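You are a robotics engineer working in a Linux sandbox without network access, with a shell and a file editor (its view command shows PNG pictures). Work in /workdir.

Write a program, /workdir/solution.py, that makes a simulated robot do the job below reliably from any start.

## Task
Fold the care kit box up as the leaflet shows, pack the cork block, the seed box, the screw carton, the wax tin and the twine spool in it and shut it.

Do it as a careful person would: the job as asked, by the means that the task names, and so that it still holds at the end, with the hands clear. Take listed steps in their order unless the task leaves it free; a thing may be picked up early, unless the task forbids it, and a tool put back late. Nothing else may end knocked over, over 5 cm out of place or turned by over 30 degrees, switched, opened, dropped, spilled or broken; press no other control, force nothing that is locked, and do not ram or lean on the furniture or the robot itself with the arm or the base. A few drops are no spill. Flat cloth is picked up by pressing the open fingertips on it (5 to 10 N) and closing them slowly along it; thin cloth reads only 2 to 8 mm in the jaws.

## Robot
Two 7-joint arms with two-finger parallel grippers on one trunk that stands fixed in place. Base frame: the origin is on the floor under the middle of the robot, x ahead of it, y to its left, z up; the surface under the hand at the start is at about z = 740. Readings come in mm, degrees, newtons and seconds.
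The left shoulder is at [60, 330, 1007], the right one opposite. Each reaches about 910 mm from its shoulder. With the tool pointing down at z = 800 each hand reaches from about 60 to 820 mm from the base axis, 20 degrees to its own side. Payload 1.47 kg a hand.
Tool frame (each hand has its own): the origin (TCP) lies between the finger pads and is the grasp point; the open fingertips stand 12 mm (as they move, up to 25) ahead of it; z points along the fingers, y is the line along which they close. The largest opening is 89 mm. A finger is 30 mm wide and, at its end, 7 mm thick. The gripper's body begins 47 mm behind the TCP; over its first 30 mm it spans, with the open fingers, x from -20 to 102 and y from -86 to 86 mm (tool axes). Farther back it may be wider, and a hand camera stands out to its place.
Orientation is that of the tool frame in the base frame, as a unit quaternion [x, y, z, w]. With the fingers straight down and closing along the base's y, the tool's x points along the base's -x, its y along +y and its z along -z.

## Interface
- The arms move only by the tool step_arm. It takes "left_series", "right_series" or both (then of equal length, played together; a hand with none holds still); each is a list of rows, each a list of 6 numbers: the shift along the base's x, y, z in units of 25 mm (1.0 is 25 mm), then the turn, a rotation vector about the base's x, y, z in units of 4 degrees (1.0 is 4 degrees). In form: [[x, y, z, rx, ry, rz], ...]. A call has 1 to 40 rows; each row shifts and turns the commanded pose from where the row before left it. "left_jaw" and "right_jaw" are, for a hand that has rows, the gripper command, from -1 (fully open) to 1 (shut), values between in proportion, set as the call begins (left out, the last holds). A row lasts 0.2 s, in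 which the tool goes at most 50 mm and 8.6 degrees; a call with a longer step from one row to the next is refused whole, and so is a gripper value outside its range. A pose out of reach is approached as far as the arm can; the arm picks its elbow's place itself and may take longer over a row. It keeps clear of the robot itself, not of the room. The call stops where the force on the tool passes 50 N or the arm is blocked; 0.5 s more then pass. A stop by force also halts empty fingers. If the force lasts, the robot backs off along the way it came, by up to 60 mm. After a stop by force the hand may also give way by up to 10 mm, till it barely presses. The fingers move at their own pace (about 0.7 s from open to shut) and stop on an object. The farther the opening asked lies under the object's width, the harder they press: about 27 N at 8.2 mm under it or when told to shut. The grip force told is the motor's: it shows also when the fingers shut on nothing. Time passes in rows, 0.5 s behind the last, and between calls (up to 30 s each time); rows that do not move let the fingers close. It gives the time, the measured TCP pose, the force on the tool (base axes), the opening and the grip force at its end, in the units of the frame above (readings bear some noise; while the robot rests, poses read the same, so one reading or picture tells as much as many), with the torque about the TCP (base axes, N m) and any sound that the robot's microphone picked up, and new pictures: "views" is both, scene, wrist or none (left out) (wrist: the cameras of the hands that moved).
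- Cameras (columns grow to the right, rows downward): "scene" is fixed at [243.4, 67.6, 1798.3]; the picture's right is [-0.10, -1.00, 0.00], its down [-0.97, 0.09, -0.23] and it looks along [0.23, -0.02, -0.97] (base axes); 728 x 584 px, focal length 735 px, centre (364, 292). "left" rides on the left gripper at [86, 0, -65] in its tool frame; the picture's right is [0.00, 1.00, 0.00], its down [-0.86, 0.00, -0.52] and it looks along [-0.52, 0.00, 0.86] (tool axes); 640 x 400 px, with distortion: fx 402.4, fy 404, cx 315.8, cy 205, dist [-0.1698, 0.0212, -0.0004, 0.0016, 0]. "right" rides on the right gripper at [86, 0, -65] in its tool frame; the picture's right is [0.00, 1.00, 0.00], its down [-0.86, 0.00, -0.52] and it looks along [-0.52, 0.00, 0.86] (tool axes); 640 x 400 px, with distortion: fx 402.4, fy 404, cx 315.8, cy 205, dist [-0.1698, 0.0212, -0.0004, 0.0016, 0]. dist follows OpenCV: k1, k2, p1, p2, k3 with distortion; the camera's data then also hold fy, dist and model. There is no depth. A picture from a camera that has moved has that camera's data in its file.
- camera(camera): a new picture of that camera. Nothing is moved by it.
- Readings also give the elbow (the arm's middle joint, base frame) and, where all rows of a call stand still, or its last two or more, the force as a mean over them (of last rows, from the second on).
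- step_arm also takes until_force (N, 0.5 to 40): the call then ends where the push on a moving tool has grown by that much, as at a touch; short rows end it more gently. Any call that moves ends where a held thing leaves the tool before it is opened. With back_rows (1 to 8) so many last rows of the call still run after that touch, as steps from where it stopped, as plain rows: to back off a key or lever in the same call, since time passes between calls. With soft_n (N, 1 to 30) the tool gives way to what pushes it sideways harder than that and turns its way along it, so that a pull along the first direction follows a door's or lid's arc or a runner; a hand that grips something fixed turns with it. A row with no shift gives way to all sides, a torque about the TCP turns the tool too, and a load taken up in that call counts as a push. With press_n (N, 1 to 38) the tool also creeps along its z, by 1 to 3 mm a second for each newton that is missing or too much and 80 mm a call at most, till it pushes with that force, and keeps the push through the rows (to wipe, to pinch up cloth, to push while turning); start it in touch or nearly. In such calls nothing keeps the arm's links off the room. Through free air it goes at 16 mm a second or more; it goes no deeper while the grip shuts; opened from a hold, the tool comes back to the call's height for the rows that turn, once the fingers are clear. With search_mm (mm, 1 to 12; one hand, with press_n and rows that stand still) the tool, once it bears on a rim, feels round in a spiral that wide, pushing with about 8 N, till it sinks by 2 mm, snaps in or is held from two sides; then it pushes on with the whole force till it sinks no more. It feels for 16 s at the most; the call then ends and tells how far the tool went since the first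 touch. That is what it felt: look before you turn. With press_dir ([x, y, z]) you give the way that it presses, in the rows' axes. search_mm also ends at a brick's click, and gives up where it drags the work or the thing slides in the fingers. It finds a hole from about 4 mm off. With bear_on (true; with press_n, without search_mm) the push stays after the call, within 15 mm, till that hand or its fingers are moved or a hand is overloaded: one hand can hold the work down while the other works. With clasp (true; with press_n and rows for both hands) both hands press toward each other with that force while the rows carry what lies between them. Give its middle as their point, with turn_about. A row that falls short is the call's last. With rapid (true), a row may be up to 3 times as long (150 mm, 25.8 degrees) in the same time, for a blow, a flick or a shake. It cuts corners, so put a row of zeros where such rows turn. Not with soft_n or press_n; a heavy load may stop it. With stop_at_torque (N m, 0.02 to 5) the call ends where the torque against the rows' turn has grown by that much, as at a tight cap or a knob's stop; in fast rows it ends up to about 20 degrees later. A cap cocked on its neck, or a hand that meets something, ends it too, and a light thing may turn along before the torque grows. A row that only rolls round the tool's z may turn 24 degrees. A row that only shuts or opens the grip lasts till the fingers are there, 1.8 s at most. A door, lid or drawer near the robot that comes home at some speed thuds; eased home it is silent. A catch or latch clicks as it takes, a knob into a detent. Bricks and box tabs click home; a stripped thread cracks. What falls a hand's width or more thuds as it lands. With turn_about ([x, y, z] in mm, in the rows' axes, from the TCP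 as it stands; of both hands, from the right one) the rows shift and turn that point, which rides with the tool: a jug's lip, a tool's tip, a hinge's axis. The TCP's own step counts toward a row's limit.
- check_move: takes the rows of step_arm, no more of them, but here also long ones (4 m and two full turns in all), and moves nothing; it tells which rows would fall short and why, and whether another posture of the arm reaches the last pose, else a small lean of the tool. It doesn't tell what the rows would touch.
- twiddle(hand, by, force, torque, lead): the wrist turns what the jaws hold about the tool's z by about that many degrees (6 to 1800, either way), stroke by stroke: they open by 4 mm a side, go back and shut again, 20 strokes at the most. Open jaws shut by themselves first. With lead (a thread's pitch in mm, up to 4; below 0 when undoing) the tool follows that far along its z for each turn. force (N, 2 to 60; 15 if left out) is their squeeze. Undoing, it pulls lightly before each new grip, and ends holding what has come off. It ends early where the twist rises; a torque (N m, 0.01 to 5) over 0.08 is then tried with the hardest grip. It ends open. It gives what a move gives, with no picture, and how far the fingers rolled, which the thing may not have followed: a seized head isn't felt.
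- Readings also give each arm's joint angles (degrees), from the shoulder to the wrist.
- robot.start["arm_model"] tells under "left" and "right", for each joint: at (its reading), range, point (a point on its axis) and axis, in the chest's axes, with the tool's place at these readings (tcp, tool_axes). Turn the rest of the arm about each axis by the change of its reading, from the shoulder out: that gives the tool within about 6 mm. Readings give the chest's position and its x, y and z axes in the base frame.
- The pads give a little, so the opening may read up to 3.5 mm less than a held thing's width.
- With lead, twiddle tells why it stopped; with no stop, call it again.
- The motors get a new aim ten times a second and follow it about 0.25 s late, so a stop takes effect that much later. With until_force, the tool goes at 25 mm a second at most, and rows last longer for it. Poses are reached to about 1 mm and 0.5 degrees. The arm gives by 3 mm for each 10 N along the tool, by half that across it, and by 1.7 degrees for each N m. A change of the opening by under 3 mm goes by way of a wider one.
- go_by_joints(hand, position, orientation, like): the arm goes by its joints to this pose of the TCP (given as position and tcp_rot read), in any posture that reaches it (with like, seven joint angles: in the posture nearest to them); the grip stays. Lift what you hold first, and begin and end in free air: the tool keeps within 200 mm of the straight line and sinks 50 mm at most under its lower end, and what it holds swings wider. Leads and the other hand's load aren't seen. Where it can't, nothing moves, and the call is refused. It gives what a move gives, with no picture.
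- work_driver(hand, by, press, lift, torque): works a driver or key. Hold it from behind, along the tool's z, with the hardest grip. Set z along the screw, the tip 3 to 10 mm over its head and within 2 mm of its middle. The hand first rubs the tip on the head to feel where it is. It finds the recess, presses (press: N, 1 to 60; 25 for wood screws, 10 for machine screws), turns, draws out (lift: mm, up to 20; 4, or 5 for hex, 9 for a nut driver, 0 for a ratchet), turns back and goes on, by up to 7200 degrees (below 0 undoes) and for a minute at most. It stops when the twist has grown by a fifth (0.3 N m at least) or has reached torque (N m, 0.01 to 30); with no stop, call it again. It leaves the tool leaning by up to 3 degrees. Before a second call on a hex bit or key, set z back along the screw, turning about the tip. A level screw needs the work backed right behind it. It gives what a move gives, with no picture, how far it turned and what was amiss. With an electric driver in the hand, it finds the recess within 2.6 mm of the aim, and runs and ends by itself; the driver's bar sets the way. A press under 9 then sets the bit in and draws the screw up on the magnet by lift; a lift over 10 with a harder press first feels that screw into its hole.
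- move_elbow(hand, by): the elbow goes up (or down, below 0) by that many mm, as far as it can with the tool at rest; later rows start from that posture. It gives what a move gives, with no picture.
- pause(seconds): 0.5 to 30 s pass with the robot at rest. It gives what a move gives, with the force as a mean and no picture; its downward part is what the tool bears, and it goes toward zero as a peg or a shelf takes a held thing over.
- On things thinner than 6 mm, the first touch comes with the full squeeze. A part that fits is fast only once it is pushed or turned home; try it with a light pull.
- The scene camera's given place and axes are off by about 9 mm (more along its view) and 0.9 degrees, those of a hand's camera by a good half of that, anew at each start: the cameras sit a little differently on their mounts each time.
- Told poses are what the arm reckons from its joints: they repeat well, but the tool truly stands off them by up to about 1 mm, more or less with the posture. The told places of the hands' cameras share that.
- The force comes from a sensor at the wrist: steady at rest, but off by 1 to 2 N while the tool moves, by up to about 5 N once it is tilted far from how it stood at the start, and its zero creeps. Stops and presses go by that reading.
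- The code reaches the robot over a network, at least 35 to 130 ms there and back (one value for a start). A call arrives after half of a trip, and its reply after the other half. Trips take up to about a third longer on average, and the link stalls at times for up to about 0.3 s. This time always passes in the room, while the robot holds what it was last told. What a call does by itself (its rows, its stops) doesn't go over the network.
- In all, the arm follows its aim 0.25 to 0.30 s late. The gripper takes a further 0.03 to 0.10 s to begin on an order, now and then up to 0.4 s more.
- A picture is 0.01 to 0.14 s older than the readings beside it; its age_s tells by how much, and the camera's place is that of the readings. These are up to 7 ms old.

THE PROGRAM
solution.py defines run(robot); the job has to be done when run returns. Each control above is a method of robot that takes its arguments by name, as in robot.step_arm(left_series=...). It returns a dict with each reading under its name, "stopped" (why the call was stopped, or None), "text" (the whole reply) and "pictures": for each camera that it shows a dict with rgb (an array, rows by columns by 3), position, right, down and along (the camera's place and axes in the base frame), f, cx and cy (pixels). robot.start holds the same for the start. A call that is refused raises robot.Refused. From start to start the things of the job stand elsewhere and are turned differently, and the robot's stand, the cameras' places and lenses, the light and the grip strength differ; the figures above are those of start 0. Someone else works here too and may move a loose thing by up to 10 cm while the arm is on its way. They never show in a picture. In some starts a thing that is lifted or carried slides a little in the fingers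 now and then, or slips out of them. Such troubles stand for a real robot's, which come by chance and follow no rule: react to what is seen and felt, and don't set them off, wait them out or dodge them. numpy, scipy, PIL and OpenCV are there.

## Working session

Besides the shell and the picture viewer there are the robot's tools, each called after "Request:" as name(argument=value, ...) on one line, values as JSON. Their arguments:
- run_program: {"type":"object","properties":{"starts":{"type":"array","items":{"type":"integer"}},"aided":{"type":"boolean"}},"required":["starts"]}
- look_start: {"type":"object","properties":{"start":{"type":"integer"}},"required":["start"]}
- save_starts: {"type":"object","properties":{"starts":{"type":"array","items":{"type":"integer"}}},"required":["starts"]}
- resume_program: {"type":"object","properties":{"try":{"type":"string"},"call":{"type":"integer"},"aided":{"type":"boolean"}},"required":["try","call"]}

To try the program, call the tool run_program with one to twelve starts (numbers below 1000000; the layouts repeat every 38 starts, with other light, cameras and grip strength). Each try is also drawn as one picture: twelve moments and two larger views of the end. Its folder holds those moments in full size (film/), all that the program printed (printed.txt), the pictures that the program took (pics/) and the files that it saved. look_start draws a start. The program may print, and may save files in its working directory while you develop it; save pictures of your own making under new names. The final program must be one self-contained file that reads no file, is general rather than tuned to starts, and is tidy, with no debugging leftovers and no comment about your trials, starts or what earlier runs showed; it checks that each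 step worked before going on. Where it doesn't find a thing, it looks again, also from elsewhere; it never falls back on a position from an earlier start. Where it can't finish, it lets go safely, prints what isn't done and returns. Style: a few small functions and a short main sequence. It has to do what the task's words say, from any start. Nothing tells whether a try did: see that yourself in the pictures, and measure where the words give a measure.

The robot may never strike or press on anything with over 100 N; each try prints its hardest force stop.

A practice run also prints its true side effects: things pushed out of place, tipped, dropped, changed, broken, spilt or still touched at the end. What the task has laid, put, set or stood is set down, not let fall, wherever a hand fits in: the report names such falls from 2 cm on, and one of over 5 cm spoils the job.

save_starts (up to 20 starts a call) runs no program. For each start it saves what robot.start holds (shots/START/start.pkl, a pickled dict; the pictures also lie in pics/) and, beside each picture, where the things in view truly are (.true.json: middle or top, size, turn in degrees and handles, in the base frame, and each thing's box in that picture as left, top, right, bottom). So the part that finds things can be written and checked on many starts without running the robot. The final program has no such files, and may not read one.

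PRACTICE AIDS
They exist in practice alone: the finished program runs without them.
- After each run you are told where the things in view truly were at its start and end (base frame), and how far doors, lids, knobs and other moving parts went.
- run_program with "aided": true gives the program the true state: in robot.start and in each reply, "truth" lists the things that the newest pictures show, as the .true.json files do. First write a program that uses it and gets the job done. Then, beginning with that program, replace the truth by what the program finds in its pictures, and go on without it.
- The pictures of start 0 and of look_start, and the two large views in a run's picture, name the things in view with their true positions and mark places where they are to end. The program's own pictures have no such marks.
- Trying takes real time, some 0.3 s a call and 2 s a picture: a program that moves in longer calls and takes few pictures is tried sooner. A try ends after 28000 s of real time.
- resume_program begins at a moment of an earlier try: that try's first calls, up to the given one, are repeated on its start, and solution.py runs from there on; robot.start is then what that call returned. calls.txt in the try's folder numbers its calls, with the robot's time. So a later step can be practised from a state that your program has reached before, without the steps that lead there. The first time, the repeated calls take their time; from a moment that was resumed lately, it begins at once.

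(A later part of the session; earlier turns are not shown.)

Request:
run_program(starts=[424,427,429,430,431,434,437,442,445,450], aided=false)

```text
start 424: the program ran to its end; ended at 694 s after 392 calls; force stops 0; side effects: none; picture: runs/085_start424/film.png
truly, at the start (base frame, mm): care kit box middle [490.0, -221.0, 741.0], turned -83.0 degrees; cork block middle [534.0, 109.0, 763.0], turned -172.0 degrees; care kit box inside top [492.0, -220.0, 743.0], turned -83.0 degrees; seed box middle [590.0, 24.0, 762.0], turned -171.0 degrees; screw carton middle [494.0, 17.0, 765.0], turned -180.0 degrees; wax tin middle [573.0, 203.0, 763.0], turned -175.0 degrees; twine spool middle [477.0, 194.0, 767.0], turned -175.0 degrees; goods board middle [533.0, 111.0, 746.0], turned -175.0 degrees; care kit box left side middle [476.0, -98.0, 741.0], turned to 0.0 degrees (shut 90.0, open 0.0); care kit box left front ear middle [378.0, -110.0, 741.0], turned to -0.0 degrees (shut 90.0, open 0.0); care kit box front wall middle [395.0, -232.0, 741.0], turned to -0.0 degrees (shut 90.0, open 0.0); care kit box wall top middle [370.0, -235.0, 741.0], turned to -0.0 degrees (shut 90.0, open 0.0); care kit box inner wall middle [346.0, -237.0, 741.0], turned to -0.0 degrees (shut 90.0, open 0.0); care kit box left back ear middle [570.0, -88.0, 741.0], turned to 0.0 degrees (shut 90.0, open 0.0); care kit box back wall middle [585.0, -210.0, 741.0], turned to -0.0 degrees (shut 90.0, open 0.0); care kit box right side middle [504.0, -343.0, 741.0], turned to 0.0 degrees (shut 90.0, open 0.0)
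truly, at the end (base frame, mm): care kit box middle [470.0, -188.0, 741.0], turned -90.0 degrees; cork block middle [446.0, -244.0, 754.0], turned 179.0 degrees; care kit box inside top [471.0, -188.0, 743.0], turned -90.0 degrees; seed box middle [447.0, -187.0, 753.0], turned 180.0 degrees; screw carton middle [447.0, -129.0, 756.0], turned 180.0 degrees; wax tin middle [507.0, -201.0, 754.0], turned 145.0 degrees; twine spool middle [511.0, -134.0, 758.0], turned 146.0 degrees; care kit box right lid wing middle [472.0, -286.0, 767.0], turned to 87.6 degrees (shut 90.0, open 0.0); care kit box right side middle [469.0, -290.0, 763.0], turned to 89.2 degrees (shut 90.0, open 0.0); care kit box right back ear middle [540.0, -266.0, 763.0], turned to 91.0 degrees (shut 90.0, open 0.0); care kit box lid middle [475.0, -188.0, 783.0], turned to 91.7 degrees (shut 90.0, open 0.0); care kit box wall top middle [399.0, -188.0, 785.0], turned to 85.8 degrees (shut 90.0, open 0.0); care kit box lid flap middle [406.0, -188.0, 765.0], turned to 88.3 degrees (shut 90.0, open 0.0); care kit box inner wall middle [403.0, -188.0, 764.0], turned to 93.2 degrees (shut 90.0, open 0.0); care kit box back wall middle [544.0, -189.0, 763.0], turned to 89.3 degrees (shut 90.0, open 0.0); care kit box front wall middle [395.0, -188.0, 763.0], turned to 89.3 degrees (shut 90.0, open 0.0)
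truly, parts that move: care kit box left side turns from 90 (shut) to 0 (open) degrees: 0 at the start, -0.1 to 142.5 on the way, 88.9 at the end; care kit box left front ear turns from 90 (shut) to 0 (open) degrees: -0 at the start, -18.1 to 149.1 on the way, 89.5 at the end; care kit box front wall turns from 90 (shut) to 0 (open) degrees: -0 at the start, -0 to 90.5 on the way, 89.3 at the end; care kit box wall top turns from 90 (shut) to 0 (open) degrees: -0 at the start, -0 to 127.5 on the way, 85.8 at the end; care kit box inner wall turns from 90 (shut) to 0 (open) degrees: -0 at the start, -0 to 108.8 on the way, 93.2 at the end; care kit box left back ear turns from 90 (shut) to 0 (open) degrees: 0 at the start, -18 to 166.4 on the way, 92.4 at the end; care kit box back wall turns from 90 (shut) to 0 (open) degrees: -0 at the start, -0.2 to 90.7 on the way, 89.3 at the end; care kit box right side turns from 90 (shut) to 0 (open) degrees: 0 at the start, 0 to 143.6 on the way, 89.2 at the end
The box is folded, packed and shut.

start 427: the program ran to its end; ended at 735 s after 406 calls; force stops 0; side effects: none; picture: runs/085_start427/film.png
truly, at the start (base frame, mm): care kit box middle [617.0, -219.0, 741.0], turned -110.0 degrees; cork block middle [610.0, 144.0, 763.0], turned -98.0 degrees; care kit box inside top [618.0, -219.0, 743.0], turned -110.0 degrees; seed box middle [707.0, 174.0, 762.0], turned -97.0 degrees; screw carton middle [687.0, 80.0, 765.0], turned -106.0 degrees; wax tin middle [530.0, 207.0, 763.0], turned -101.0 degrees; twine spool middle [513.0, 113.0, 767.0], turned -101.0 degrees; care kit box inner wall middle [480.0, -169.0, 741.0], turned to 0.0 degrees (shut 90.0, open 0.0); care kit box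 wall top middle [503.0, -178.0, 741.0], turned to -0.0 degrees (shut 90.0, open 0.0); care kit box front wall middle [527.0, -186.0, 741.0], turned to -0.0 degrees (shut 90.0, open 0.0); care kit box left front ear middle [567.0, -70.0, 741.0], turned to -0.0 degrees (shut 90.0, open 0.0); care kit box right front ear middle [483.0, -301.0, 741.0], turned to -0.0 degrees (shut 90.0, open 0.0); goods board middle [608.0, 144.0, 746.0], turned -101.0 degrees; care kit box left side middle [659.0, -103.0, 741.0], turned to 0.0 degrees (shut 90.0, open 0.0); care kit box right side middle [575.0, -335.0, 741.0], turned to 0.0 degrees (shut 90.0, open 0.0)
truly, at the end (base frame, mm): care kit box middle [493.0, -149.0, 741.0], turned -90.0 degrees; cork block middle [469.0, -206.0, 754.0], turned -179.0 degrees; care kit box inside top [495.0, -149.0, 743.0], turned -90.0 degrees; seed box middle [473.0, -148.0, 753.0], turned -180.0 degrees; screw carton middle [467.0, -92.0, 756.0], turned 0.0 degrees; wax tin middle [534.0, -161.0, 754.0], turned -140.0 degrees; twine spool middle [535.0, -94.0, 758.0], turned -131.0 degrees; care kit box right lid wing middle [498.0, -246.0, 767.0], turned to 87.7 degrees (shut 90.0, open 0.0); care kit box right side middle [493.0, -250.0, 763.0], turned to 89.3 degrees (shut 90.0, open 0.0); care kit box right back ear middle [564.0, -226.0, 763.0], turned to 90.1 degrees (shut 90.0, open 0.0); care kit box lid middle [500.0, -149.0, 784.0], turned to 93.5 degrees (shut 90.0, open 0.0); care kit box wall top middle [422.0, -149.0, 785.0], turned to 85.3 degrees (shut 90.0, open 0.0); care kit box lid flap middle [430.0, -149.0, 765.0], turned to 86.0 degrees (shut 90.0, open 0.0); care kit box inner wall middle [426.0, -149.0,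 764.0], turned to 93.7 degrees (shut 90.0, open 0.0); care kit box back wall middle [568.0, -148.0, 763.0], turned to 87.3 degrees (shut 90.0, open 0.0); care kit box front wall middle [419.0, -149.0, 763.0], turned to 89.3 degrees (shut 90.0, open 0.0)
truly, parts that move: care kit box inner wall turns from 90 (shut) to 0 (open) degrees: 0 at the start, 0 to 108.8 on the way, 93.7 at the end; care kit box wall top turns from 90 (shut) to 0 (open) degrees: -0 at the start, -0 to 129.6 on the way, 85.3 at the end; care kit box front wall turns from 90 (shut) to 0 (open) degrees: -0 at the start, -0.1 to 90.5 on the way, 89.3 at the end; care kit box left front ear turns from 90 (shut) to 0 (open) degrees: -0 at the start, -21.4 to 147.7 on the way, 89.5 at the end; care kit box right front ear turns from 90 (shut) to 0 (open) degrees: -0 at the start, -18.7 to 150 on the way, 89.5 at the end; care kit box left side turns from 90 (shut) to 0 (open) degrees: 0 at the start, -0.2 to 143.7 on the way, 88.8 at the end; care kit box right side turns from 90 (shut) to 0 (open) degrees: 0 at the start, 0 to 142.8 on the way, 89.3 at the end; care kit box back wall turns from 90 (shut) to 0 (open) degrees: -0 at the start, -0.2 to 90.8 on the way, 87.3 at the end
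The box is folded, packed and shut.

start 429: the program ran to its end; ended at 729 s after 417 calls; force stops 0; side effects: none; picture: runs/085_start429/film.png
truly, at the start (base frame, mm): care kit box middle [580.0, -138.0, 741.0], turned -131.0 degrees; cork block middle [524.0, 199.0, 763.0], turned -161.0 degrees; care kit box inside top [582.0, -139.0, 743.0], turned -131.0 degrees; seed box middle [595.0, 125.0, 762.0], turned -160.0 degrees; screw carton middle [502.0, 101.0, 765.0], turned -169.0 degrees; wax tin middle [545.0, 298.0, 763.0], turned -164.0 degrees; twine spool middle [453.0, 272.0, 767.0], turned -164.0 degrees; goods board middle [523.0, 200.0, 746.0], turned -164.0 degrees; care kit box inner wall middle [471.0, -43.0, 741.0], turned to 0.0 degrees (shut 90.0, open 0.0); care kit box right front ear middle [426.0, -166.0, 741.0], turned to -0.0 degrees (shut 90.0, open 0.0); care kit box wall top middle [489.0, -59.0, 741.0], turned to -0.0 degrees (shut 90.0, open 0.0); care kit box front wall middle [508.0, -75.0, 741.0], turned to -0.0 degrees (shut 90.0, open 0.0); care kit box right side middle [500.0, -231.0, 741.0], turned to 0.0 degrees (shut 90.0, open 0.0); care kit box left front ear middle [587.0, 19.0, 741.0], turned to -0.0 degrees (shut 90.0, open 0.0); care kit box left side middle [661.0, -44.0, 741.0], turned to 0.0 degrees (shut 90.0, open 0.0); care kit box right back ear middle [572.0, -293.0, 741.0], turned to 0.0 degrees (shut 90.0, open 0.0)
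truly, at the end (base frame, mm): care kit box middle [469.0, -141.0, 741.0], turned -90.0 degrees; cork block middle [446.0, -199.0, 754.0], turned -180.0 degrees; care kit box inside top [470.0, -141.0, 743.0], turned -90.0 degrees; seed box middle [446.0, -140.0, 753.0], turned -179.0 degrees; screw carton middle [446.0, -84.0, 756.0], turned -180.0 degrees; wax tin middle [508.0, -154.0, 754.0], turned 147.0 degrees; twine spool middle [510.0, -85.0, 758.0], turned 147.0 degrees; care kit box right lid wing middle [472.0, -238.0, 766.0], turned to 89.2 degrees (shut 90.0, open 0.0); care kit box right side middle [468.0, -243.0, 763.0], turned to 89.5 degrees (shut 90.0, open 0.0); care kit box right back ear middle [539.0, -219.0, 763.0], turned to 91.4 degrees (shut 90.0, open 0.0); care kit box lid middle [475.0, -141.0, 782.0], turned to 93.4 degrees (shut 90.0, open 0.0); care kit box wall top middle [398.0, -141.0, 785.0], turned to 84.8 degrees (shut 90.0, open 0.0); care kit box inner wall middle [401.0, -141.0, 764.0], turned to 94.2 degrees (shut 90.0, open 0.0); care kit box lid flap middle [405.0, -141.0, 762.0], turned to 86.5 degrees (shut 90.0, open 0.0); care kit box back wall middle [543.0, -141.0, 763.0], turned to 88.7 degrees (shut 90.0, open 0.0); care kit box front wall middle [394.0, -141.0, 763.0], turned to 89.3 degrees (shut 90.0, open 0.0)
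truly, parts that move: care kit box inner wall turns from 90 (shut) to 0 (open) degrees: 0 at the start, 0 to 108.2 on the way, 94.2 at the end; care kit box right front ear turns from 90 (shut) to 0 (open) degrees: -0 at the start, -24.5 to 149 on the way, 89.5 at the end; care kit box wall top turns from 90 (shut) to 0 (open) degrees: -0 at the start, -0 to 128.4 on the way, 84.8 at the end; care kit box front wall turns from 90 (shut) to 0 (open) degrees: -0 at the start, -0.1 to 90.5 on the way, 89.3 at the end; care kit box right side turns from 90 (shut) to 0 (open) degrees: 0 at the start, 0 to 144.9 on the way, 89.5 at the end; care kit box left front ear turns from 90 (shut) to 0 (open) degrees: -0 at the start, -19.8 to 148 on the way, 89.5 at the end; care kit box left side turns from 90 (shut) to 0 (open) degrees: 0 at the start, -0.1 to 143.1 on the way, 88.8 at the end; care kit box right back ear turns from 90 (shut) to 0 (open) degrees: 0 at the start, -24.5 to 166 on the way, 91.4 at the end
The box is folded, packed and shut.

start 430: the program ran to its end; ended at 796 s after 462 calls; force stops 0; side effects: none; picture: runs/085_start430/film.png
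truly, at the start (base frame, mm): care kit box middle [464.0, -236.0, 741.0], turned -106.0 degrees; cork block middle [522.0, 90.0, 763.0], turned -1.0 degrees; care kit box inside top [466.0, -236.0, 743.0], turned -106.0 degrees; seed box middle [480.0, 183.0, 762.0], turned 0.0 degrees; screw carton middle [576.0, 175.0, 765.0], turned -9.0 degrees; wax tin middle [469.0, 3.0, 763.0], turned -4.0 degrees; twine spool middle [564.0, -3.0, 767.0], turned -4.0 degrees; care kit box front wall middle [372.0, -209.0, 741.0], turned to -0.0 degrees (shut 90.0, open 0.0); care kit box wall top middle [348.0, -202.0, 741.0], turned to -0.0 degrees (shut 90.0, open 0.0); care kit box inner wall middle [325.0, -196.0, 741.0], turned to -0.0 degrees (shut 90.0, open 0.0); care kit box right front ear middle [336.0, -327.0, 741.0], turned to -0.0 degrees (shut 90.0, open 0.0); care kit box right side middle [430.0, -354.0, 741.0], turned to 0.0 degrees (shut 90.0, open 0.0); care kit box left front ear middle [404.0, -91.0, 741.0], turned to -0.0 degrees (shut 90.0, open 0.0); care kit box left side middle [498.0, -118.0, 741.0], turned to 0.0 degrees (shut 90.0, open 0.0); care kit box back wall middle [556.0, -263.0, 741.0], turned to -0.0 degrees (shut 90.0, open 0.0); care kit box right back ear middle [521.0, -381.0, 741.0], turned to 0.0 degrees (shut 90.0, open 0.0)
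truly, at the end (base frame, mm): care kit box middle [471.0, -219.0, 741.0], turned -88.0 degrees; cork block middle [455.0, -275.0, 754.0], turned 3.0 degrees; care kit box inside top [472.0, -218.0, 743.0], turned -88.0 degrees; seed box middle [451.0, -220.0, 753.0], turned 3.0 degrees; screw carton middle [447.0, -162.0, 756.0], turned 3.0 degrees; wax tin middle [514.0, -228.0, 754.0], turned -22.0 degrees; twine spool middle [512.0, -162.0, 758.0], turned -20.0 degrees; care kit box right lid wing middle [477.0, -316.0, 767.0], turned to 89.2 degrees (shut 90.0, open 0.0); care kit box right side middle [474.0, -320.0, 763.0], turned to 89.3 degrees (shut 90.0, open 0.0); care kit box right back ear middle [543.0, -294.0, 763.0], turned to 92.6 degrees (shut 90.0, open 0.0); care kit box lid middle [477.0, -218.0, 783.0], turned to 92.5 degrees (shut 90.0, open 0.0); care kit box wall top middle [400.0, -221.0, 785.0], turned to 85.3 degrees (shut 90.0, open 0.0); care kit box lid flap middle [408.0, -220.0, 765.0], turned to 87.4 degrees (shut 90.0, open 0.0); care kit box inner wall middle [404.0, -221.0, 764.0], turned to 93.7 degrees (shut 90.0, open 0.0); care kit box back wall middle [545.0, -216.0, 763.0], turned to 88.6 degrees (shut 90.0, open 0.0); care kit box front wall middle [396.0, -221.0, 763.0], turned to 89.3 degrees (shut 90.0, open 0.0)
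truly, parts that move: care kit box front wall turns from 90 (shut) to 0 (open) degrees: -0 at the start, -0 to 90.4 on the way, 89.3 at the end; care kit box wall top turns from 90 (shut) to 0 (open) degrees: -0 at the start, -0 to 128.4 on the way, 85.3 at the end; care kit box inner wall turns from 90 (shut) to 0 (open) degrees: -0 at the start, -0 to 107.5 on the way, 93.7 at the end; care kit box right front ear turns from 90 (shut) to 0 (open) degrees: -0 at the start, -18.9 to 151.9 on the way, 89.5 at the end; care kit box right side turns from 90 (shut) to 0 (open) degrees: 0 at the start, 0 to 142.8 on the way, 89.3 at the end; care kit box left front ear turns from 90 (shut) to 0 (open) degrees: -0 at the start, -21.1 to 147.5 on the way, 89.5 at the end; care kit box left side turns from 90 (shut) to 0 (open) degrees: 0 at the start, -0.1 to 143.6 on the way, 88.8 at the end; care kit box back wall turns from 90 (shut) to 0 (open) degrees: -0 at the start, -0.2 to 90.7 on the way, 88.6 at the end
The box is folded, packed and shut.

start 431: the program ran to its end; ended at 754 s after 406 calls; force stops 0; side effects: none; picture: runs/085_start431/film.png
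truly, at the start (base frame, mm): care kit box middle [586.0, -117.0, 741.0], turned -65.0 degrees; cork block middle [585.0, 235.0, 763.0], turned 165.0 degrees; care kit box inside top [587.0, -117.0, 743.0], turned -65.0 degrees; seed box middle [602.0, 135.0, 762.0], turned 166.0 degrees; screw carton middle [512.0, 166.0, 765.0], turned 157.0 degrees; wax tin middle [658.0, 306.0, 763.0], turned 162.0 degrees; twine spool middle [567.0, 336.0, 767.0], turned 162.0 degrees; goods board middle [585.0, 237.0, 746.0], turned 162.0 degrees; care kit box left front ear middle [445.0, -48.0, 741.0], turned to 0.0 degrees (shut 90.0, open 0.0); care kit box inner wall middle [454.0, -179.0, 741.0], turned to -0.0 degrees (shut 90.0, open 0.0); care kit box wall top middle [476.0, -169.0, 741.0], turned to -0.0 degrees (shut 90.0, open 0.0); care kit box front wall middle [499.0, -158.0, 741.0], turned to -0.0 degrees (shut 90.0, open 0.0); care kit box left side middle [533.0, -6.0, 741.0], turned to 0.0 degrees (shut 90.0, open 0.0); care kit box right front ear middle [549.0, -270.0, 741.0], turned to -0.0 degrees (shut 90.0, open 0.0); care kit box left back ear middle [620.0, 34.0, 741.0], turned to 0.0 degrees (shut 90.0, open 0.0); care kit box back wall middle [672.0, -77.0, 741.0], turned to -0.0 degrees (shut 90.0, open 0.0)
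truly, at the end (base frame, mm): care kit box middle [490.0, -141.0, 741.0], turned -90.0 degrees; cork block middle [468.0, -198.0, 754.0], turned -180.0 degrees; care kit box inside top [492.0, -141.0, 743.0], turned -90.0 degrees; seed box middle [471.0, -140.0, 753.0], turned 180.0 degrees; screw carton middle [468.0, -83.0, 756.0], turned 0.0 degrees; wax tin middle [530.0, -155.0, 754.0], turned 112.0 degrees; twine spool middle [533.0, -86.0, 758.0], turned 102.0 degrees; care kit box right lid wing middle [494.0, -239.0, 768.0], turned to 88.2 degrees (shut 90.0, open 0.0); care kit box right side middle [490.0, -243.0, 763.0], turned to 89.2 degrees (shut 90.0, open 0.0); care kit box right back ear middle [560.0, -219.0, 763.0], turned to 90.6 degrees (shut 90.0, open 0.0); care kit box lid middle [497.0, -141.0, 784.0], turned to 93.0 degrees (shut 90.0, open 0.0); care kit box wall top middle [419.0, -141.0, 785.0], turned to 85.6 degrees (shut 90.0, open 0.0); care kit box lid flap middle [427.0, -141.0, 767.0], turned to 86.5 degrees (shut 90.0, open 0.0); care kit box inner wall middle [423.0, -141.0, 764.0], turned to 93.4 degrees (shut 90.0, open 0.0); care kit box back wall middle [565.0, -141.0, 763.0], turned to 87.2 degrees (shut 90.0, open 0.0); care kit box front wall middle [416.0, -141.0, 763.0], turned to 89.3 degrees (shut 90.0, open 0.0)
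truly, parts that move: care kit box left front ear turns from 90 (shut) to 0 (open) degrees: 0 at the start, -21.2 to 149.3 on the way, 89.5 at the end; care kit box inner wall turns from 90 (shut) to 0 (open) degrees: -0 at the start, -0 to 107.9 on the way, 93.4 at the end; care kit box wall top turns from 90 (shut) to 0 (open) degrees: -0 at the start, -0 to 129.5 on the way, 85.6 at the end; care kit box front wall turns from 90 (shut) to 0 (open) degrees: -0 at the start, -0 to 90.5 on the way, 89.3 at the end; care kit box left side turns from 90 (shut) to 0 (open) degrees: 0 at the start, 0 to 143.6 on the way, 88.9 at the end; care kit box right front ear turns from 90 (shut) to 0 (open) degrees: -0 at the start, -24.1 to 148.6 on the way, 89.5 at the end; care kit box left back ear turns from 90 (shut) to 0 (open) degrees: 0 at the start, -21.2 to 167.2 on the way, 92 at the end; care kit box back wall turns from 90 (shut) to 0 (open) degrees: -0 at the start, -0.3 to 90.7 on the way, 87.2 at the end
The box is folded, packed and shut.

start 434: the program ran to its end; ended at 1008 s after 613 calls; force stops 0; side effects: none; picture: runs/085_start434/film.png
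truly, at the start (base frame, mm): care kit box middle [529.0, -213.0, 742.0], turned -180.0 degrees; cork block middle [573.0, 140.0, 763.0], turned 165.0 degrees; care kit box inside top [529.0, -215.0, 743.0], turned -180.0 degrees; seed box middle [591.0, 40.0, 762.0], turned 166.0 degrees; screw carton middle [501.0, 71.0, 765.0], turned 157.0 degrees; wax tin middle [646.0, 211.0, 763.0], turned 162.0 degrees; twine spool middle [555.0, 240.0, 767.0], turned 162.0 degrees; care kit box right front ear middle [406.0, -116.0, 742.0], turned to -0.0 degrees (shut 90.0, open 0.0); care kit box right side middle [406.0, -214.0, 742.0], turned to 0.0 degrees (shut 90.0, open 0.0); care kit box front wall middle [529.0, -117.0, 742.0], turned to -0.0 degrees (shut 90.0, open 0.0); care kit box wall top middle [529.0, -92.0, 742.0], turned to 0.0 degrees (shut 90.0, open 0.0); care kit box inner wall middle [529.0, -68.0, 742.0], turned to 0.0 degrees (shut 90.0, open 0.0); goods board middle [574.0, 142.0, 746.0], turned 162.0 degrees; care kit box right back ear middle [407.0, -309.0, 741.0], turned to 0.0 degrees (shut 90.0, open 0.0); care kit box back wall middle [530.0, -309.0, 742.0], turned to 0.3 degrees (shut 90.0, open 0.0); care kit box left front ear middle [652.0, -114.0, 742.0], turned to -0.0 degrees (shut 90.0, open 0.0)
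truly, at the end (base frame, mm): care kit box middle [472.0, -180.0, 741.0], turned -90.0 degrees; cork block middle [451.0, -238.0, 754.0], turned -179.0 degrees; care kit box inside top [473.0, -180.0, 743.0], turned -90.0 degrees; seed box middle [451.0, -179.0, 753.0], turned -179.0 degrees; screw carton middle [447.0, -122.0, 756.0], turned -179.0 degrees; wax tin middle [507.0, -192.0, 754.0], turned 29.0 degrees; twine spool middle [512.0, -126.0, 758.0], turned 124.0 degrees; care kit box right lid wing middle [477.0, -277.0, 767.0], turned to 88.6 degrees (shut 90.0, open 0.0); care kit box right side middle [472.0, -282.0, 763.0], turned to 89.3 degrees (shut 90.0, open 0.0); care kit box right back ear middle [542.0, -257.0, 763.0], turned to 91.2 degrees (shut 90.0, open 0.0); care kit box lid middle [479.0, -180.0, 784.0], turned to 93.3 degrees (shut 90.0, open 0.0); care kit box wall top middle [401.0, -180.0, 785.0], turned to 85.3 degrees (shut 90.0, open 0.0); care kit box lid flap middle [409.0, -180.0, 765.0], turned to 86.2 degrees (shut 90.0, open 0.0); care kit box inner wall middle [404.0, -180.0, 764.0], turned to 93.7 degrees (shut 90.0, open 0.0); care kit box back wall middle [547.0, -179.0, 763.0], turned to 87.4 degrees (shut 90.0, open 0.0); care kit box front wall middle [397.0, -180.0, 763.0], turned to 89.3 degrees (shut 90.0, open 0.0)
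truly, parts that move: care kit box right front ear turns from 90 (shut) to 0 (open) degrees: -0 at the start, -21.7 to 149.3 on the way, 89.5 at the end; care kit box right side turns from 90 (shut) to 0 (open) degrees: 0 at the start, 0 to 143.8 on the way, 89.3 at the end; care kit box front wall turns from 90 (shut) to 0 (open) degrees: -0 at the start, -0.1 to 90.6 on the way, 89.3 at the end; care kit box wall top turns from 90 (shut) to 0 (open) degrees: 0 at the start, -0.1 to 129.8 on the way, 85.3 at the end; care kit box inner wall turns from 90 (shut) to 0 (open) degrees: 0 at the start, 0 to 108.3 on the way, 93.7 at the end; care kit box right back ear turns from 90 (shut) to 0 (open) degrees: 0 at the start, -21.7 to 165.3 on the way, 91.2 at the end; care kit box back wall turns from 90 (shut) to 0 (open) degrees: 0.3 at the start, -0.2 to 90.7 on the way, 87.4 at the end; care kit box left front ear turns from 90 (shut) to 0 (open) degrees: -0 at the start, -18.7 to 147.5 on the way, 89.5 at the end
The box is folded, packed and shut.

start 437: the program ran to its end; ended at 775 s after 424 calls; force stops 0; side effects: none; picture: runs/085_start437/film.png
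truly, at the start (base frame, mm): care kit box middle [566.0, -283.0, 741.0], turned -77.0 degrees; cork block middle [602.0, 77.0, 763.0], turned 97.0 degrees; care kit box inside top [568.0, -283.0, 743.0], turned -77.0 degrees; seed box middle [515.0, 23.0, 762.0], turned 98.0 degrees; screw carton middle [511.0, 119.0, 765.0], turned 89.0 degrees; wax tin middle [695.0, 35.0, 763.0], turned 94.0 degrees; twine spool middle [688.0, 131.0, 767.0], turned 94.0 degrees; care kit box front wall middle [472.0, -304.0, 741.0], turned to -0.0 degrees (shut 90.0, open 0.0); care kit box wall top middle [448.0, -310.0, 741.0], turned to -0.0 degrees (shut 90.0, open 0.0); care kit box inner wall middle [424.0, -315.0, 741.0], turned to -0.0 degrees (shut 90.0, open 0.0); care kit box left front ear middle [444.0, -185.0, 741.0], turned to -0.0 degrees (shut 90.0, open 0.0); care kit box right front ear middle [497.0, -425.0, 741.0], turned to -0.0 degrees (shut 90.0, open 0.0); care kit box left side middle [539.0, -163.0, 741.0], turned to 0.0 degrees (shut 90.0, open 0.0); care kit box right side middle [593.0, -403.0, 741.0], turned to 0.0 degrees (shut 90.0, open 0.0); care kit box back wall middle [659.0, -262.0, 741.0], turned to -0.0 degrees (shut 90.0, open 0.0); goods board middle [604.0, 77.0, 746.0], turned 94.0 degrees
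truly, at the end (base frame, mm): care kit box middle [495.0, -194.0, 741.0], turned -89.0 degrees; cork block middle [474.0, -253.0, 754.0], turned 1.0 degrees; care kit box inside top [497.0, -194.0, 743.0], turned -89.0 degrees; seed box middle [474.0, -194.0, 753.0], turned 2.0 degrees; screw carton middle [470.0, -138.0, 756.0], turned 2.0 degrees; wax tin middle [535.0, -205.0, 754.0], turned 65.0 degrees; twine spool middle [535.0, -139.0, 758.0], turned 57.0 degrees; care kit box right lid wing middle [500.0, -292.0, 767.0], turned to 88.5 degrees (shut 90.0, open 0.0); care kit box right side middle [496.0, -296.0, 763.0], turned to 89.3 degrees (shut 90.0, open 0.0); care kit box right back ear middle [566.0, -271.0, 763.0], turned to 90.6 degrees (shut 90.0, open 0.0); care kit box lid middle [501.0, -194.0, 783.0], turned to 93.2 degrees (shut 90.0, open 0.0); care kit box wall top middle [424.0, -195.0, 785.0], turned to 85.2 degrees (shut 90.0, open 0.0); care kit box lid flap middle [432.0, -195.0, 764.0], turned to 86.5 degrees (shut 90.0, open 0.0); care kit box inner wall middle [428.0, -195.0, 764.0], turned to 93.9 degrees (shut 90.0, open 0.0); care kit box front wall middle [421.0, -195.0, 763.0], turned to 89.3 degrees (shut 90.0, open 0.0); care kit box back wall middle [570.0, -193.0, 763.0], turned to 88.0 degrees (shut 90.0, open 0.0)
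truly, parts that move: care kit box front wall turns from 90 (shut) to 0 (open) degrees: -0 at the start, -0 to 90.6 on the way, 89.3 at the end; care kit box wall top turns from 90 (shut) to 0 (open) degrees: -0 at the start, -0 to 127.1 on the way, 85.2 at the end; care kit box inner wall turns from 90 (shut) to 0 (open) degrees: -0 at the start, -0 to 108.7 on the way, 93.9 at the end; care kit box left front ear turns from 90 (shut) to 0 (open) degrees: -0 at the start, -23 to 146.9 on the way, 89.5 at the end; care kit box right front ear turns from 90 (shut) to 0 (open) degrees: -0 at the start, -16.8 to 150.5 on the way, 89.5 at the end; care kit box left side turns from 90 (shut) to 0 (open) degrees: 0 at the start, -0.6 to 144.3 on the way, 88.8 at the end; care kit box right side turns from 90 (shut) to 0 (open) degrees: 0 at the start, 0 to 142 on the way, 89.3 at the end; care kit box back wall turns from 90 (shut) to 0 (open) degrees: -0 at the start, -0.2 to 90.7 on the way, 88 at the end
The box is folded, packed and shut.

start 442: the program ran to its end; ended at 741 s after 419 calls; force stops 0; side effects: none; picture: runs/085_start442/film.png
truly, at the start (base frame, mm): care kit box middle [581.0, -248.0, 741.0], turned -78.0 degrees; cork block middle [561.0, 90.0, 763.0], turned 9.0 degrees; care kit box inside top [582.0, -248.0, 743.0], turned -78.0 degrees; seed box middle [504.0, 175.0, 762.0], turned 10.0 degrees; screw carton middle [599.0, 183.0, 765.0], turned 1.0 degrees; wax tin middle [522.0, -4.0, 763.0], turned 6.0 degrees; twine spool middle [618.0, 6.0, 767.0], turned 6.0 degrees; goods board middle [561.0, 88.0, 746.0], turned 6.0 degrees; care kit box left front ear middle [460.0, -148.0, 741.0], turned to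 -0.0 degrees (shut 90.0, open 0.0); care kit box wall top middle [463.0, -273.0, 741.0], turned to -0.0 degrees (shut 90.0, open 0.0); care kit box inner wall middle [439.0, -278.0, 741.0], turned to -0.0 degrees (shut 90.0, open 0.0); care kit box front wall middle [487.0, -268.0, 741.0], turned to -0.0 degrees (shut 90.0, open 0.0); care kit box left side middle [555.0, -128.0, 741.0], turned to 0.0 degrees (shut 90.0, open 0.0); care kit box left back ear middle [648.0, -108.0, 741.0], turned to 0.0 degrees (shut 90.0, open 0.0); care kit box right front ear middle [510.0, -389.0, 741.0], turned to -0.0 degrees (shut 90.0, open 0.0); care kit box back wall middle [674.0, -229.0, 741.0], turned to -0.0 degrees (shut 90.0, open 0.0)
truly, at the end (base frame, mm): care kit box middle [493.0, -213.0, 741.0], turned -90.0 degrees; cork block middle [470.0, -269.0, 754.0], turned -1.0 degrees; care kit box inside top [495.0, -214.0, 743.0], turned -90.0 degrees; seed box middle [472.0, -212.0, 753.0], turned 0.0 degrees; screw carton middle [470.0, -155.0, 756.0], turned 0.0 degrees; wax tin middle [533.0, -226.0, 754.0], turned -15.0 degrees; twine spool middle [534.0, -158.0, 758.0], turned -14.0 degrees; care kit box right lid wing middle [497.0, -311.0, 766.0], turned to 87.4 degrees (shut 90.0, open 0.0); care kit box right side middle [493.0, -315.0, 763.0], turned to 89.4 degrees (shut 90.0, open 0.0); care kit box right back ear middle [564.0, -291.0, 763.0], turned to 89.4 degrees (shut 90.0, open 0.0); care kit box lid middle [500.0, -214.0, 783.0], turned to 93.7 degrees (shut 90.0, open 0.0); care kit box wall top middle [422.0, -213.0, 785.0], turned to 85.1 degrees (shut 90.0, open 0.0); care kit box lid flap middle [430.0, -213.0, 763.0], turned to 86.1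 degrees (shut 90.0, open 0.0); care kit box inner wall middle [426.0, -213.0, 764.0], turned to 94.0 degrees (shut 90.0, open 0.0); care kit box back wall middle [568.0, -214.0, 763.0], turned to 87.9 degrees (shut 90.0, open 0.0); care kit box front wall middle [419.0, -213.0, 763.0], turned to 89.3 degrees (shut 90.0, open 0.0)
truly, parts that move: care kit box left front ear turns from 90 (shut) to 0 (open) degrees: -0 at the start, -21 to 148.9 on the way, 89.5 at the end; care kit box wall top turns from 90 (shut) to 0 (open) degrees: -0 at the start, -0 to 129.2 on the way, 85.1 at the end; care kit box inner wall turns from 90 (shut) to 0 (open) degrees: -0 at the start, -0 to 108.5 on the way, 94 at the end; care kit box front wall turns from 90 (shut) to 0 (open) degrees: -0 at the start, -0 to 90.5 on the way, 89.3 at the end; care kit box left side turns from 90 (shut) to 0 (open) degrees: 0 at the start, -0.1 to 143.5 on the way, 88.8 at the end; care kit box left back ear turns from 90 (shut) to 0 (open) degrees: 0 at the start, -21 to 164.5 on the way, 90 at the end; care kit box right front ear turns from 90 (shut) to 0 (open) degrees: -0 at the start, -19.5 to 149.2 on the way, 89.5 at the end; care kit box back wall turns from 90 (shut) to 0 (open) degrees: -0 at the start, -0.2 to 90.7 on the way, 87.9 at the end
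The box is folded, packed and shut.

start 445: the program ran to its end; ended at 728 s after 404 calls; force stops 0; side effects: none; picture: runs/085_start445/film.png
truly, at the start (base frame, mm): care kit box middle [566.0, -110.0, 741.0], turned -113.0 degrees; cork block middle [601.0, 216.0, 763.0], turned 106.0 degrees; care kit box inside top [568.0, -111.0, 743.0], turned -113.0 degrees; seed box middle [524.0, 149.0, 762.0], turned 107.0 degrees; screw carton middle [504.0, 243.0, 765.0], turned 98.0 degrees; wax tin middle [699.0, 189.0, 763.0], turned 103.0 degrees; twine spool middle [678.0, 283.0, 767.0], turned 103.0 degrees; care kit box right front ear middle [428.0, -186.0, 741.0], turned to -0.0 degrees (shut 90.0, open 0.0); care kit box inner wall middle [432.0, -54.0, 741.0], turned to -0.0 degrees (shut 90.0, open 0.0); care kit box wall top middle [455.0, -64.0, 741.0], turned to -0.0 degrees (shut 90.0, open 0.0); care kit box front wall middle [478.0, -73.0, 741.0], turned to -0.0 degrees (shut 90.0, open 0.0); care kit box right side middle [519.0, -224.0, 741.0], turned to 0.0 degrees (shut 90.0, open 0.0); care kit box left front ear middle [523.0, 41.0, 741.0], turned to -0.0 degrees (shut 90.0, open 0.0); goods board middle [603.0, 216.0, 746.0], turned 103.0 degrees; care kit box right back ear middle [606.0, -260.0, 741.0], turned to 0.0 degrees (shut 90.0, open 0.0); care kit box left side middle [613.0, 4.0, 741.0], turned to 0.0 degrees (shut 90.0, open 0.0)
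truly, at the end (base frame, mm): care kit box middle [494.0, -141.0, 741.0], turned -90.0 degrees; cork block middle [473.0, -198.0, 754.0], turned -1.0 degrees; care kit box inside top [496.0, -141.0, 743.0], turned -90.0 degrees; seed box middle [474.0, -140.0, 753.0], turned 0.0 degrees; screw carton middle [471.0, -83.0, 756.0], turned 0.0 degrees; wax tin middle [533.0, -154.0, 754.0], turned 62.0 degrees; twine spool middle [536.0, -86.0, 758.0], turned 54.0 degrees; care kit box right lid wing middle [498.0, -239.0, 769.0], turned to 88.1 degrees (shut 90.0, open 0.0); care kit box right side middle [494.0, -243.0, 763.0], turned to 89.2 degrees (shut 90.0, open 0.0); care kit box right back ear middle [564.0, -219.0, 763.0], turned to 91.5 degrees (shut 90.0, open 0.0); care kit box lid middle [501.0, -141.0, 785.0], turned to 92.3 degrees (shut 90.0, open 0.0); care kit box wall top middle [423.0, -141.0, 785.0], turned to 85.4 degrees (shut 90.0, open 0.0); care kit box lid flap middle [431.0, -141.0, 768.0], turned to 87.2 degrees (shut 90.0, open 0.0); care kit box inner wall middle [427.0, -141.0, 764.0], turned to 93.6 degrees (shut 90.0, open 0.0); care kit box back wall middle [569.0, -141.0, 763.0], turned to 87.3 degrees (shut 90.0, open 0.0); care kit box front wall middle [420.0, -141.0, 763.0], turned to 89.3 degrees (shut 90.0, open 0.0)
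truly, parts that move: care kit box right front ear turns from 90 (shut) to 0 (open) degrees: -0 at the start, -21.1 to 148.9 on the way, 89.5 at the end; care kit box inner wall turns from 90 (shut) to 0 (open) degrees: -0 at the start, -0 to 109 on the way, 93.6 at the end; care kit box wall top turns from 90 (shut) to 0 (open) degrees: -0 at the start, -0 to 128.4 on the way, 85.4 at the end; care kit box front wall turns from 90 (shut) to 0 (open) degrees: -0 at the start, -0 to 90.6 on the way, 89.3 at the end; care kit box right side turns from 90 (shut) to 0 (open) degrees: 0 at the start, 0 to 143.6 on the way, 89.2 at the end; care kit box left front ear turns from 90 (shut) to 0 (open) degrees: -0 at the start, -17.9 to 150.6 on the way, 89.5 at the end; care kit box right back ear turns from 90 (shut) to 0 (open) degrees: 0 at the start, -21 to 164.1 on the way, 91.5 at the end; care kit box left side turns from 90 (shut) to 0 (open) degrees: 0 at the start, -0.1 to 142.5 on the way, 88.8 at the end
The box is folded, packed and shut.

start 450: the program ran to its end; ended at 747 s after 417 calls; force stops 0; side effects: none; picture: runs/085_start450/film.png
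truly, at the start (base frame, mm): care kit box middle [621.0, -249.0, 741.0], turned -87.0 degrees; cork block middle [556.0, 16.0, 763.0], turned -88.0 degrees; care kit box inside top [623.0, -249.0, 743.0], turned -87.0 degrees; seed box middle [647.0, 63.0, 762.0], turned -87.0 degrees; screw carton middle [644.0, -33.0, 765.0], turned -96.0 degrees; wax tin middle [467.0, 66.0, 763.0], turned -91.0 degrees; twine spool middle [466.0, -30.0, 767.0], turned -91.0 degrees; care kit box inner wall middle [476.0, -257.0, 741.0], turned to 0.0 degrees (shut 90.0, open 0.0); care kit box wall top middle [501.0, -255.0, 741.0], turned to -0.0 degrees (shut 90.0, open 0.0); care kit box front wall middle [526.0, -254.0, 741.0], turned to -0.0 degrees (shut 90.0, open 0.0); care kit box left front ear middle [517.0, -131.0, 741.0], turned to -0.0 degrees (shut 90.0, open 0.0); care kit box right front ear middle [530.0, -377.0, 741.0], turned to -0.0 degrees (shut 90.0, open 0.0); goods board middle [554.0, 16.0, 746.0], turned -91.0 degrees; care kit box left side middle [615.0, -126.0, 741.0], turned to 0.0 degrees (shut 90.0, open 0.0); care kit box right side middle [628.0, -372.0, 741.0], turned to 0.0 degrees (shut 90.0, open 0.0); care kit box back wall middle [717.0, -244.0, 741.0], turned to -0.0 degrees (shut 90.0, open 0.0)
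truly, at the end (base frame, mm): care kit box middle [468.0, -251.0, 741.0], turned -90.0 degrees; cork block middle [444.0, -309.0, 754.0], turned 179.0 degrees; care kit box inside top [470.0, -251.0, 743.0], turned -90.0 degrees; seed box middle [448.0, -250.0, 753.0], turned 180.0 degrees; screw carton middle [444.0, -195.0, 756.0], turned 0.0 degrees; wax tin middle [506.0, -265.0, 754.0], turned -116.0 degrees; twine spool middle [510.0, -197.0, 758.0], turned -101.0 degrees; care kit box right lid wing middle [472.0, -348.0, 767.0], turned to 87.4 degrees (shut 90.0, open 0.0); care kit box right side middle [468.0, -352.0, 763.0], turned to 89.2 degrees (shut 90.0, open 0.0); care kit box right back ear middle [538.0, -328.0, 763.0], turned to 90.7 degrees (shut 90.0, open 0.0); care kit box lid middle [475.0, -251.0, 784.0], turned to 92.9 degrees (shut 90.0, open 0.0); care kit box wall top middle [397.0, -250.0, 785.0], turned to 85.2 degrees (shut 90.0, open 0.0); care kit box lid flap middle [405.0, -250.0, 765.0], turned to 86.8 degrees (shut 90.0, open 0.0); care kit box inner wall middle [401.0, -250.0, 764.0], turned to 93.8 degrees (shut 90.0, open 0.0); care kit box back wall middle [543.0, -251.0, 763.0], turned to 87.9 degrees (shut 90.0, open 0.0); care kit box front wall middle [394.0, -250.0, 763.0], turned to 89.3 degrees (shut 90.0, open 0.0)
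truly, parts that move: care kit box inner wall turns from 90 (shut) to 0 (open) degrees: 0 at the start, 0 to 108.5 on the way, 93.8 at the end; care kit box wall top turns from 90 (shut) to 0 (open) degrees: -0 at the start, -0 to 127.2 on the way, 85.2 at the end; care kit box front wall turns from 90 (shut) to 0 (open) degrees: -0 at the start, -0 to 90.6 on the way, 89.3 at the end; care kit box left front ear turns from 90 (shut) to 0 (open) degrees: -0 at the start, -24.3 to 147.4 on the way, 89.5 at the end; care kit box right front ear turns from 90 (shut) to 0 (open) degrees: -0 at the start, -16 to 150 on the way, 89.5 at the end; care kit box left side turns from 90 (shut) to 0 (open) degrees: 0 at the start, -0.1 to 144.8 on the way, 88.9 at the end; care kit box right side turns from 90 (shut) to 0 (open) degrees: 0 at the start, 0 to 141.7 on the way, 89.2 at the end; care kit box back wall turns from 90 (shut) to 0 (open) degrees: -0 at the start, -0.2 to 90.7 on the way, 87.9 at the end
The box is folded, packed and shut.
```

```bash
cd /workdir && md5sum solution.py my/final_085.py && wc -l solution.py && ls runs | grep '^085' && ls runs/085_start434 runs/085_start434/film && cat runs/085_start434/printed.txt | tail -30; for d in runs/085_start*/; do echo $d $(wc -l < $d/calls.txt) "printed: $(wc -c < $d/printed.txt)"; done
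```

```text
c923811a08768287d5fe8caf53516ed6  solution.py
c923811a08768287d5fe8caf53516ed6  my/final_085.py
1536 solution.py
085_start424
085_start427
085_start429
085_start430
085_start431
085_start434
085_start437
085_start442
085_start445
085_start450
runs/085_start434:
calls.txt
film
film.png
pics
printed.txt
solution.py

runs/085_start434/film:
00_0s.png
01_36s.png
02_70s.png
03_122s.png
04_170s.png
05_242s.png
06_338s.png
07_477s.png
08_623s.png
09_768s.png
10_899s.png
11_1008s.png
The box is folded, packed and shut.
runs/085_start424/ 392 printed: 36
runs/085_start427/ 406 printed: 36
runs/085_start429/ 417 printed: 36
runs/085_start430/ 462 printed: 36
runs/085_start431/ 406 printed: 36
runs/085_start434/ 613 printed: 36
runs/085_start437/ 424 printed: 36
runs/085_start442/ 419 printed: 36
runs/085_start445/ 404 printed: 36
runs/085_start450/ 417 printed: 36
```

```bash
cd /workdir && head -20 runs/085_start434/calls.txt | cut -c1-260; echo ...; ls runs/085_start434/pics | head -20; ls runs/085_start434/pics | wc -l
```

```text
1 1.4 s go_by_joints
2 3.3 s go_by_joints
3 4.9 s step_arm
4 5.0 s camera
5 8.0 s step_arm
6 8.0 s camera
7 11.1 s step_arm
8 11.2 s camera
9 14.2 s step_arm
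10 14.3 s camera
11 16.1 s step_arm
12 16.9 s step_arm
13 16.9 s camera
14 19.2 s step_arm
15 19.2 s camera
16 22.3 s step_arm
17 22.3 s camera
18 25.4 s step_arm
19 26.4 s move_elbow
20 26.5 s camera
...
000_left.json
000_left.png
000_right.json
000_right.png
000_scene.json
000_scene.png
004_right.json
004_right.png
007_right.json
007_right.png
009_right.json
009_right.png
012_right.json
012_right.png
015_left.json
015_left.png
017_left.json
017_left.png
020_left.json
020_left.png
234
```

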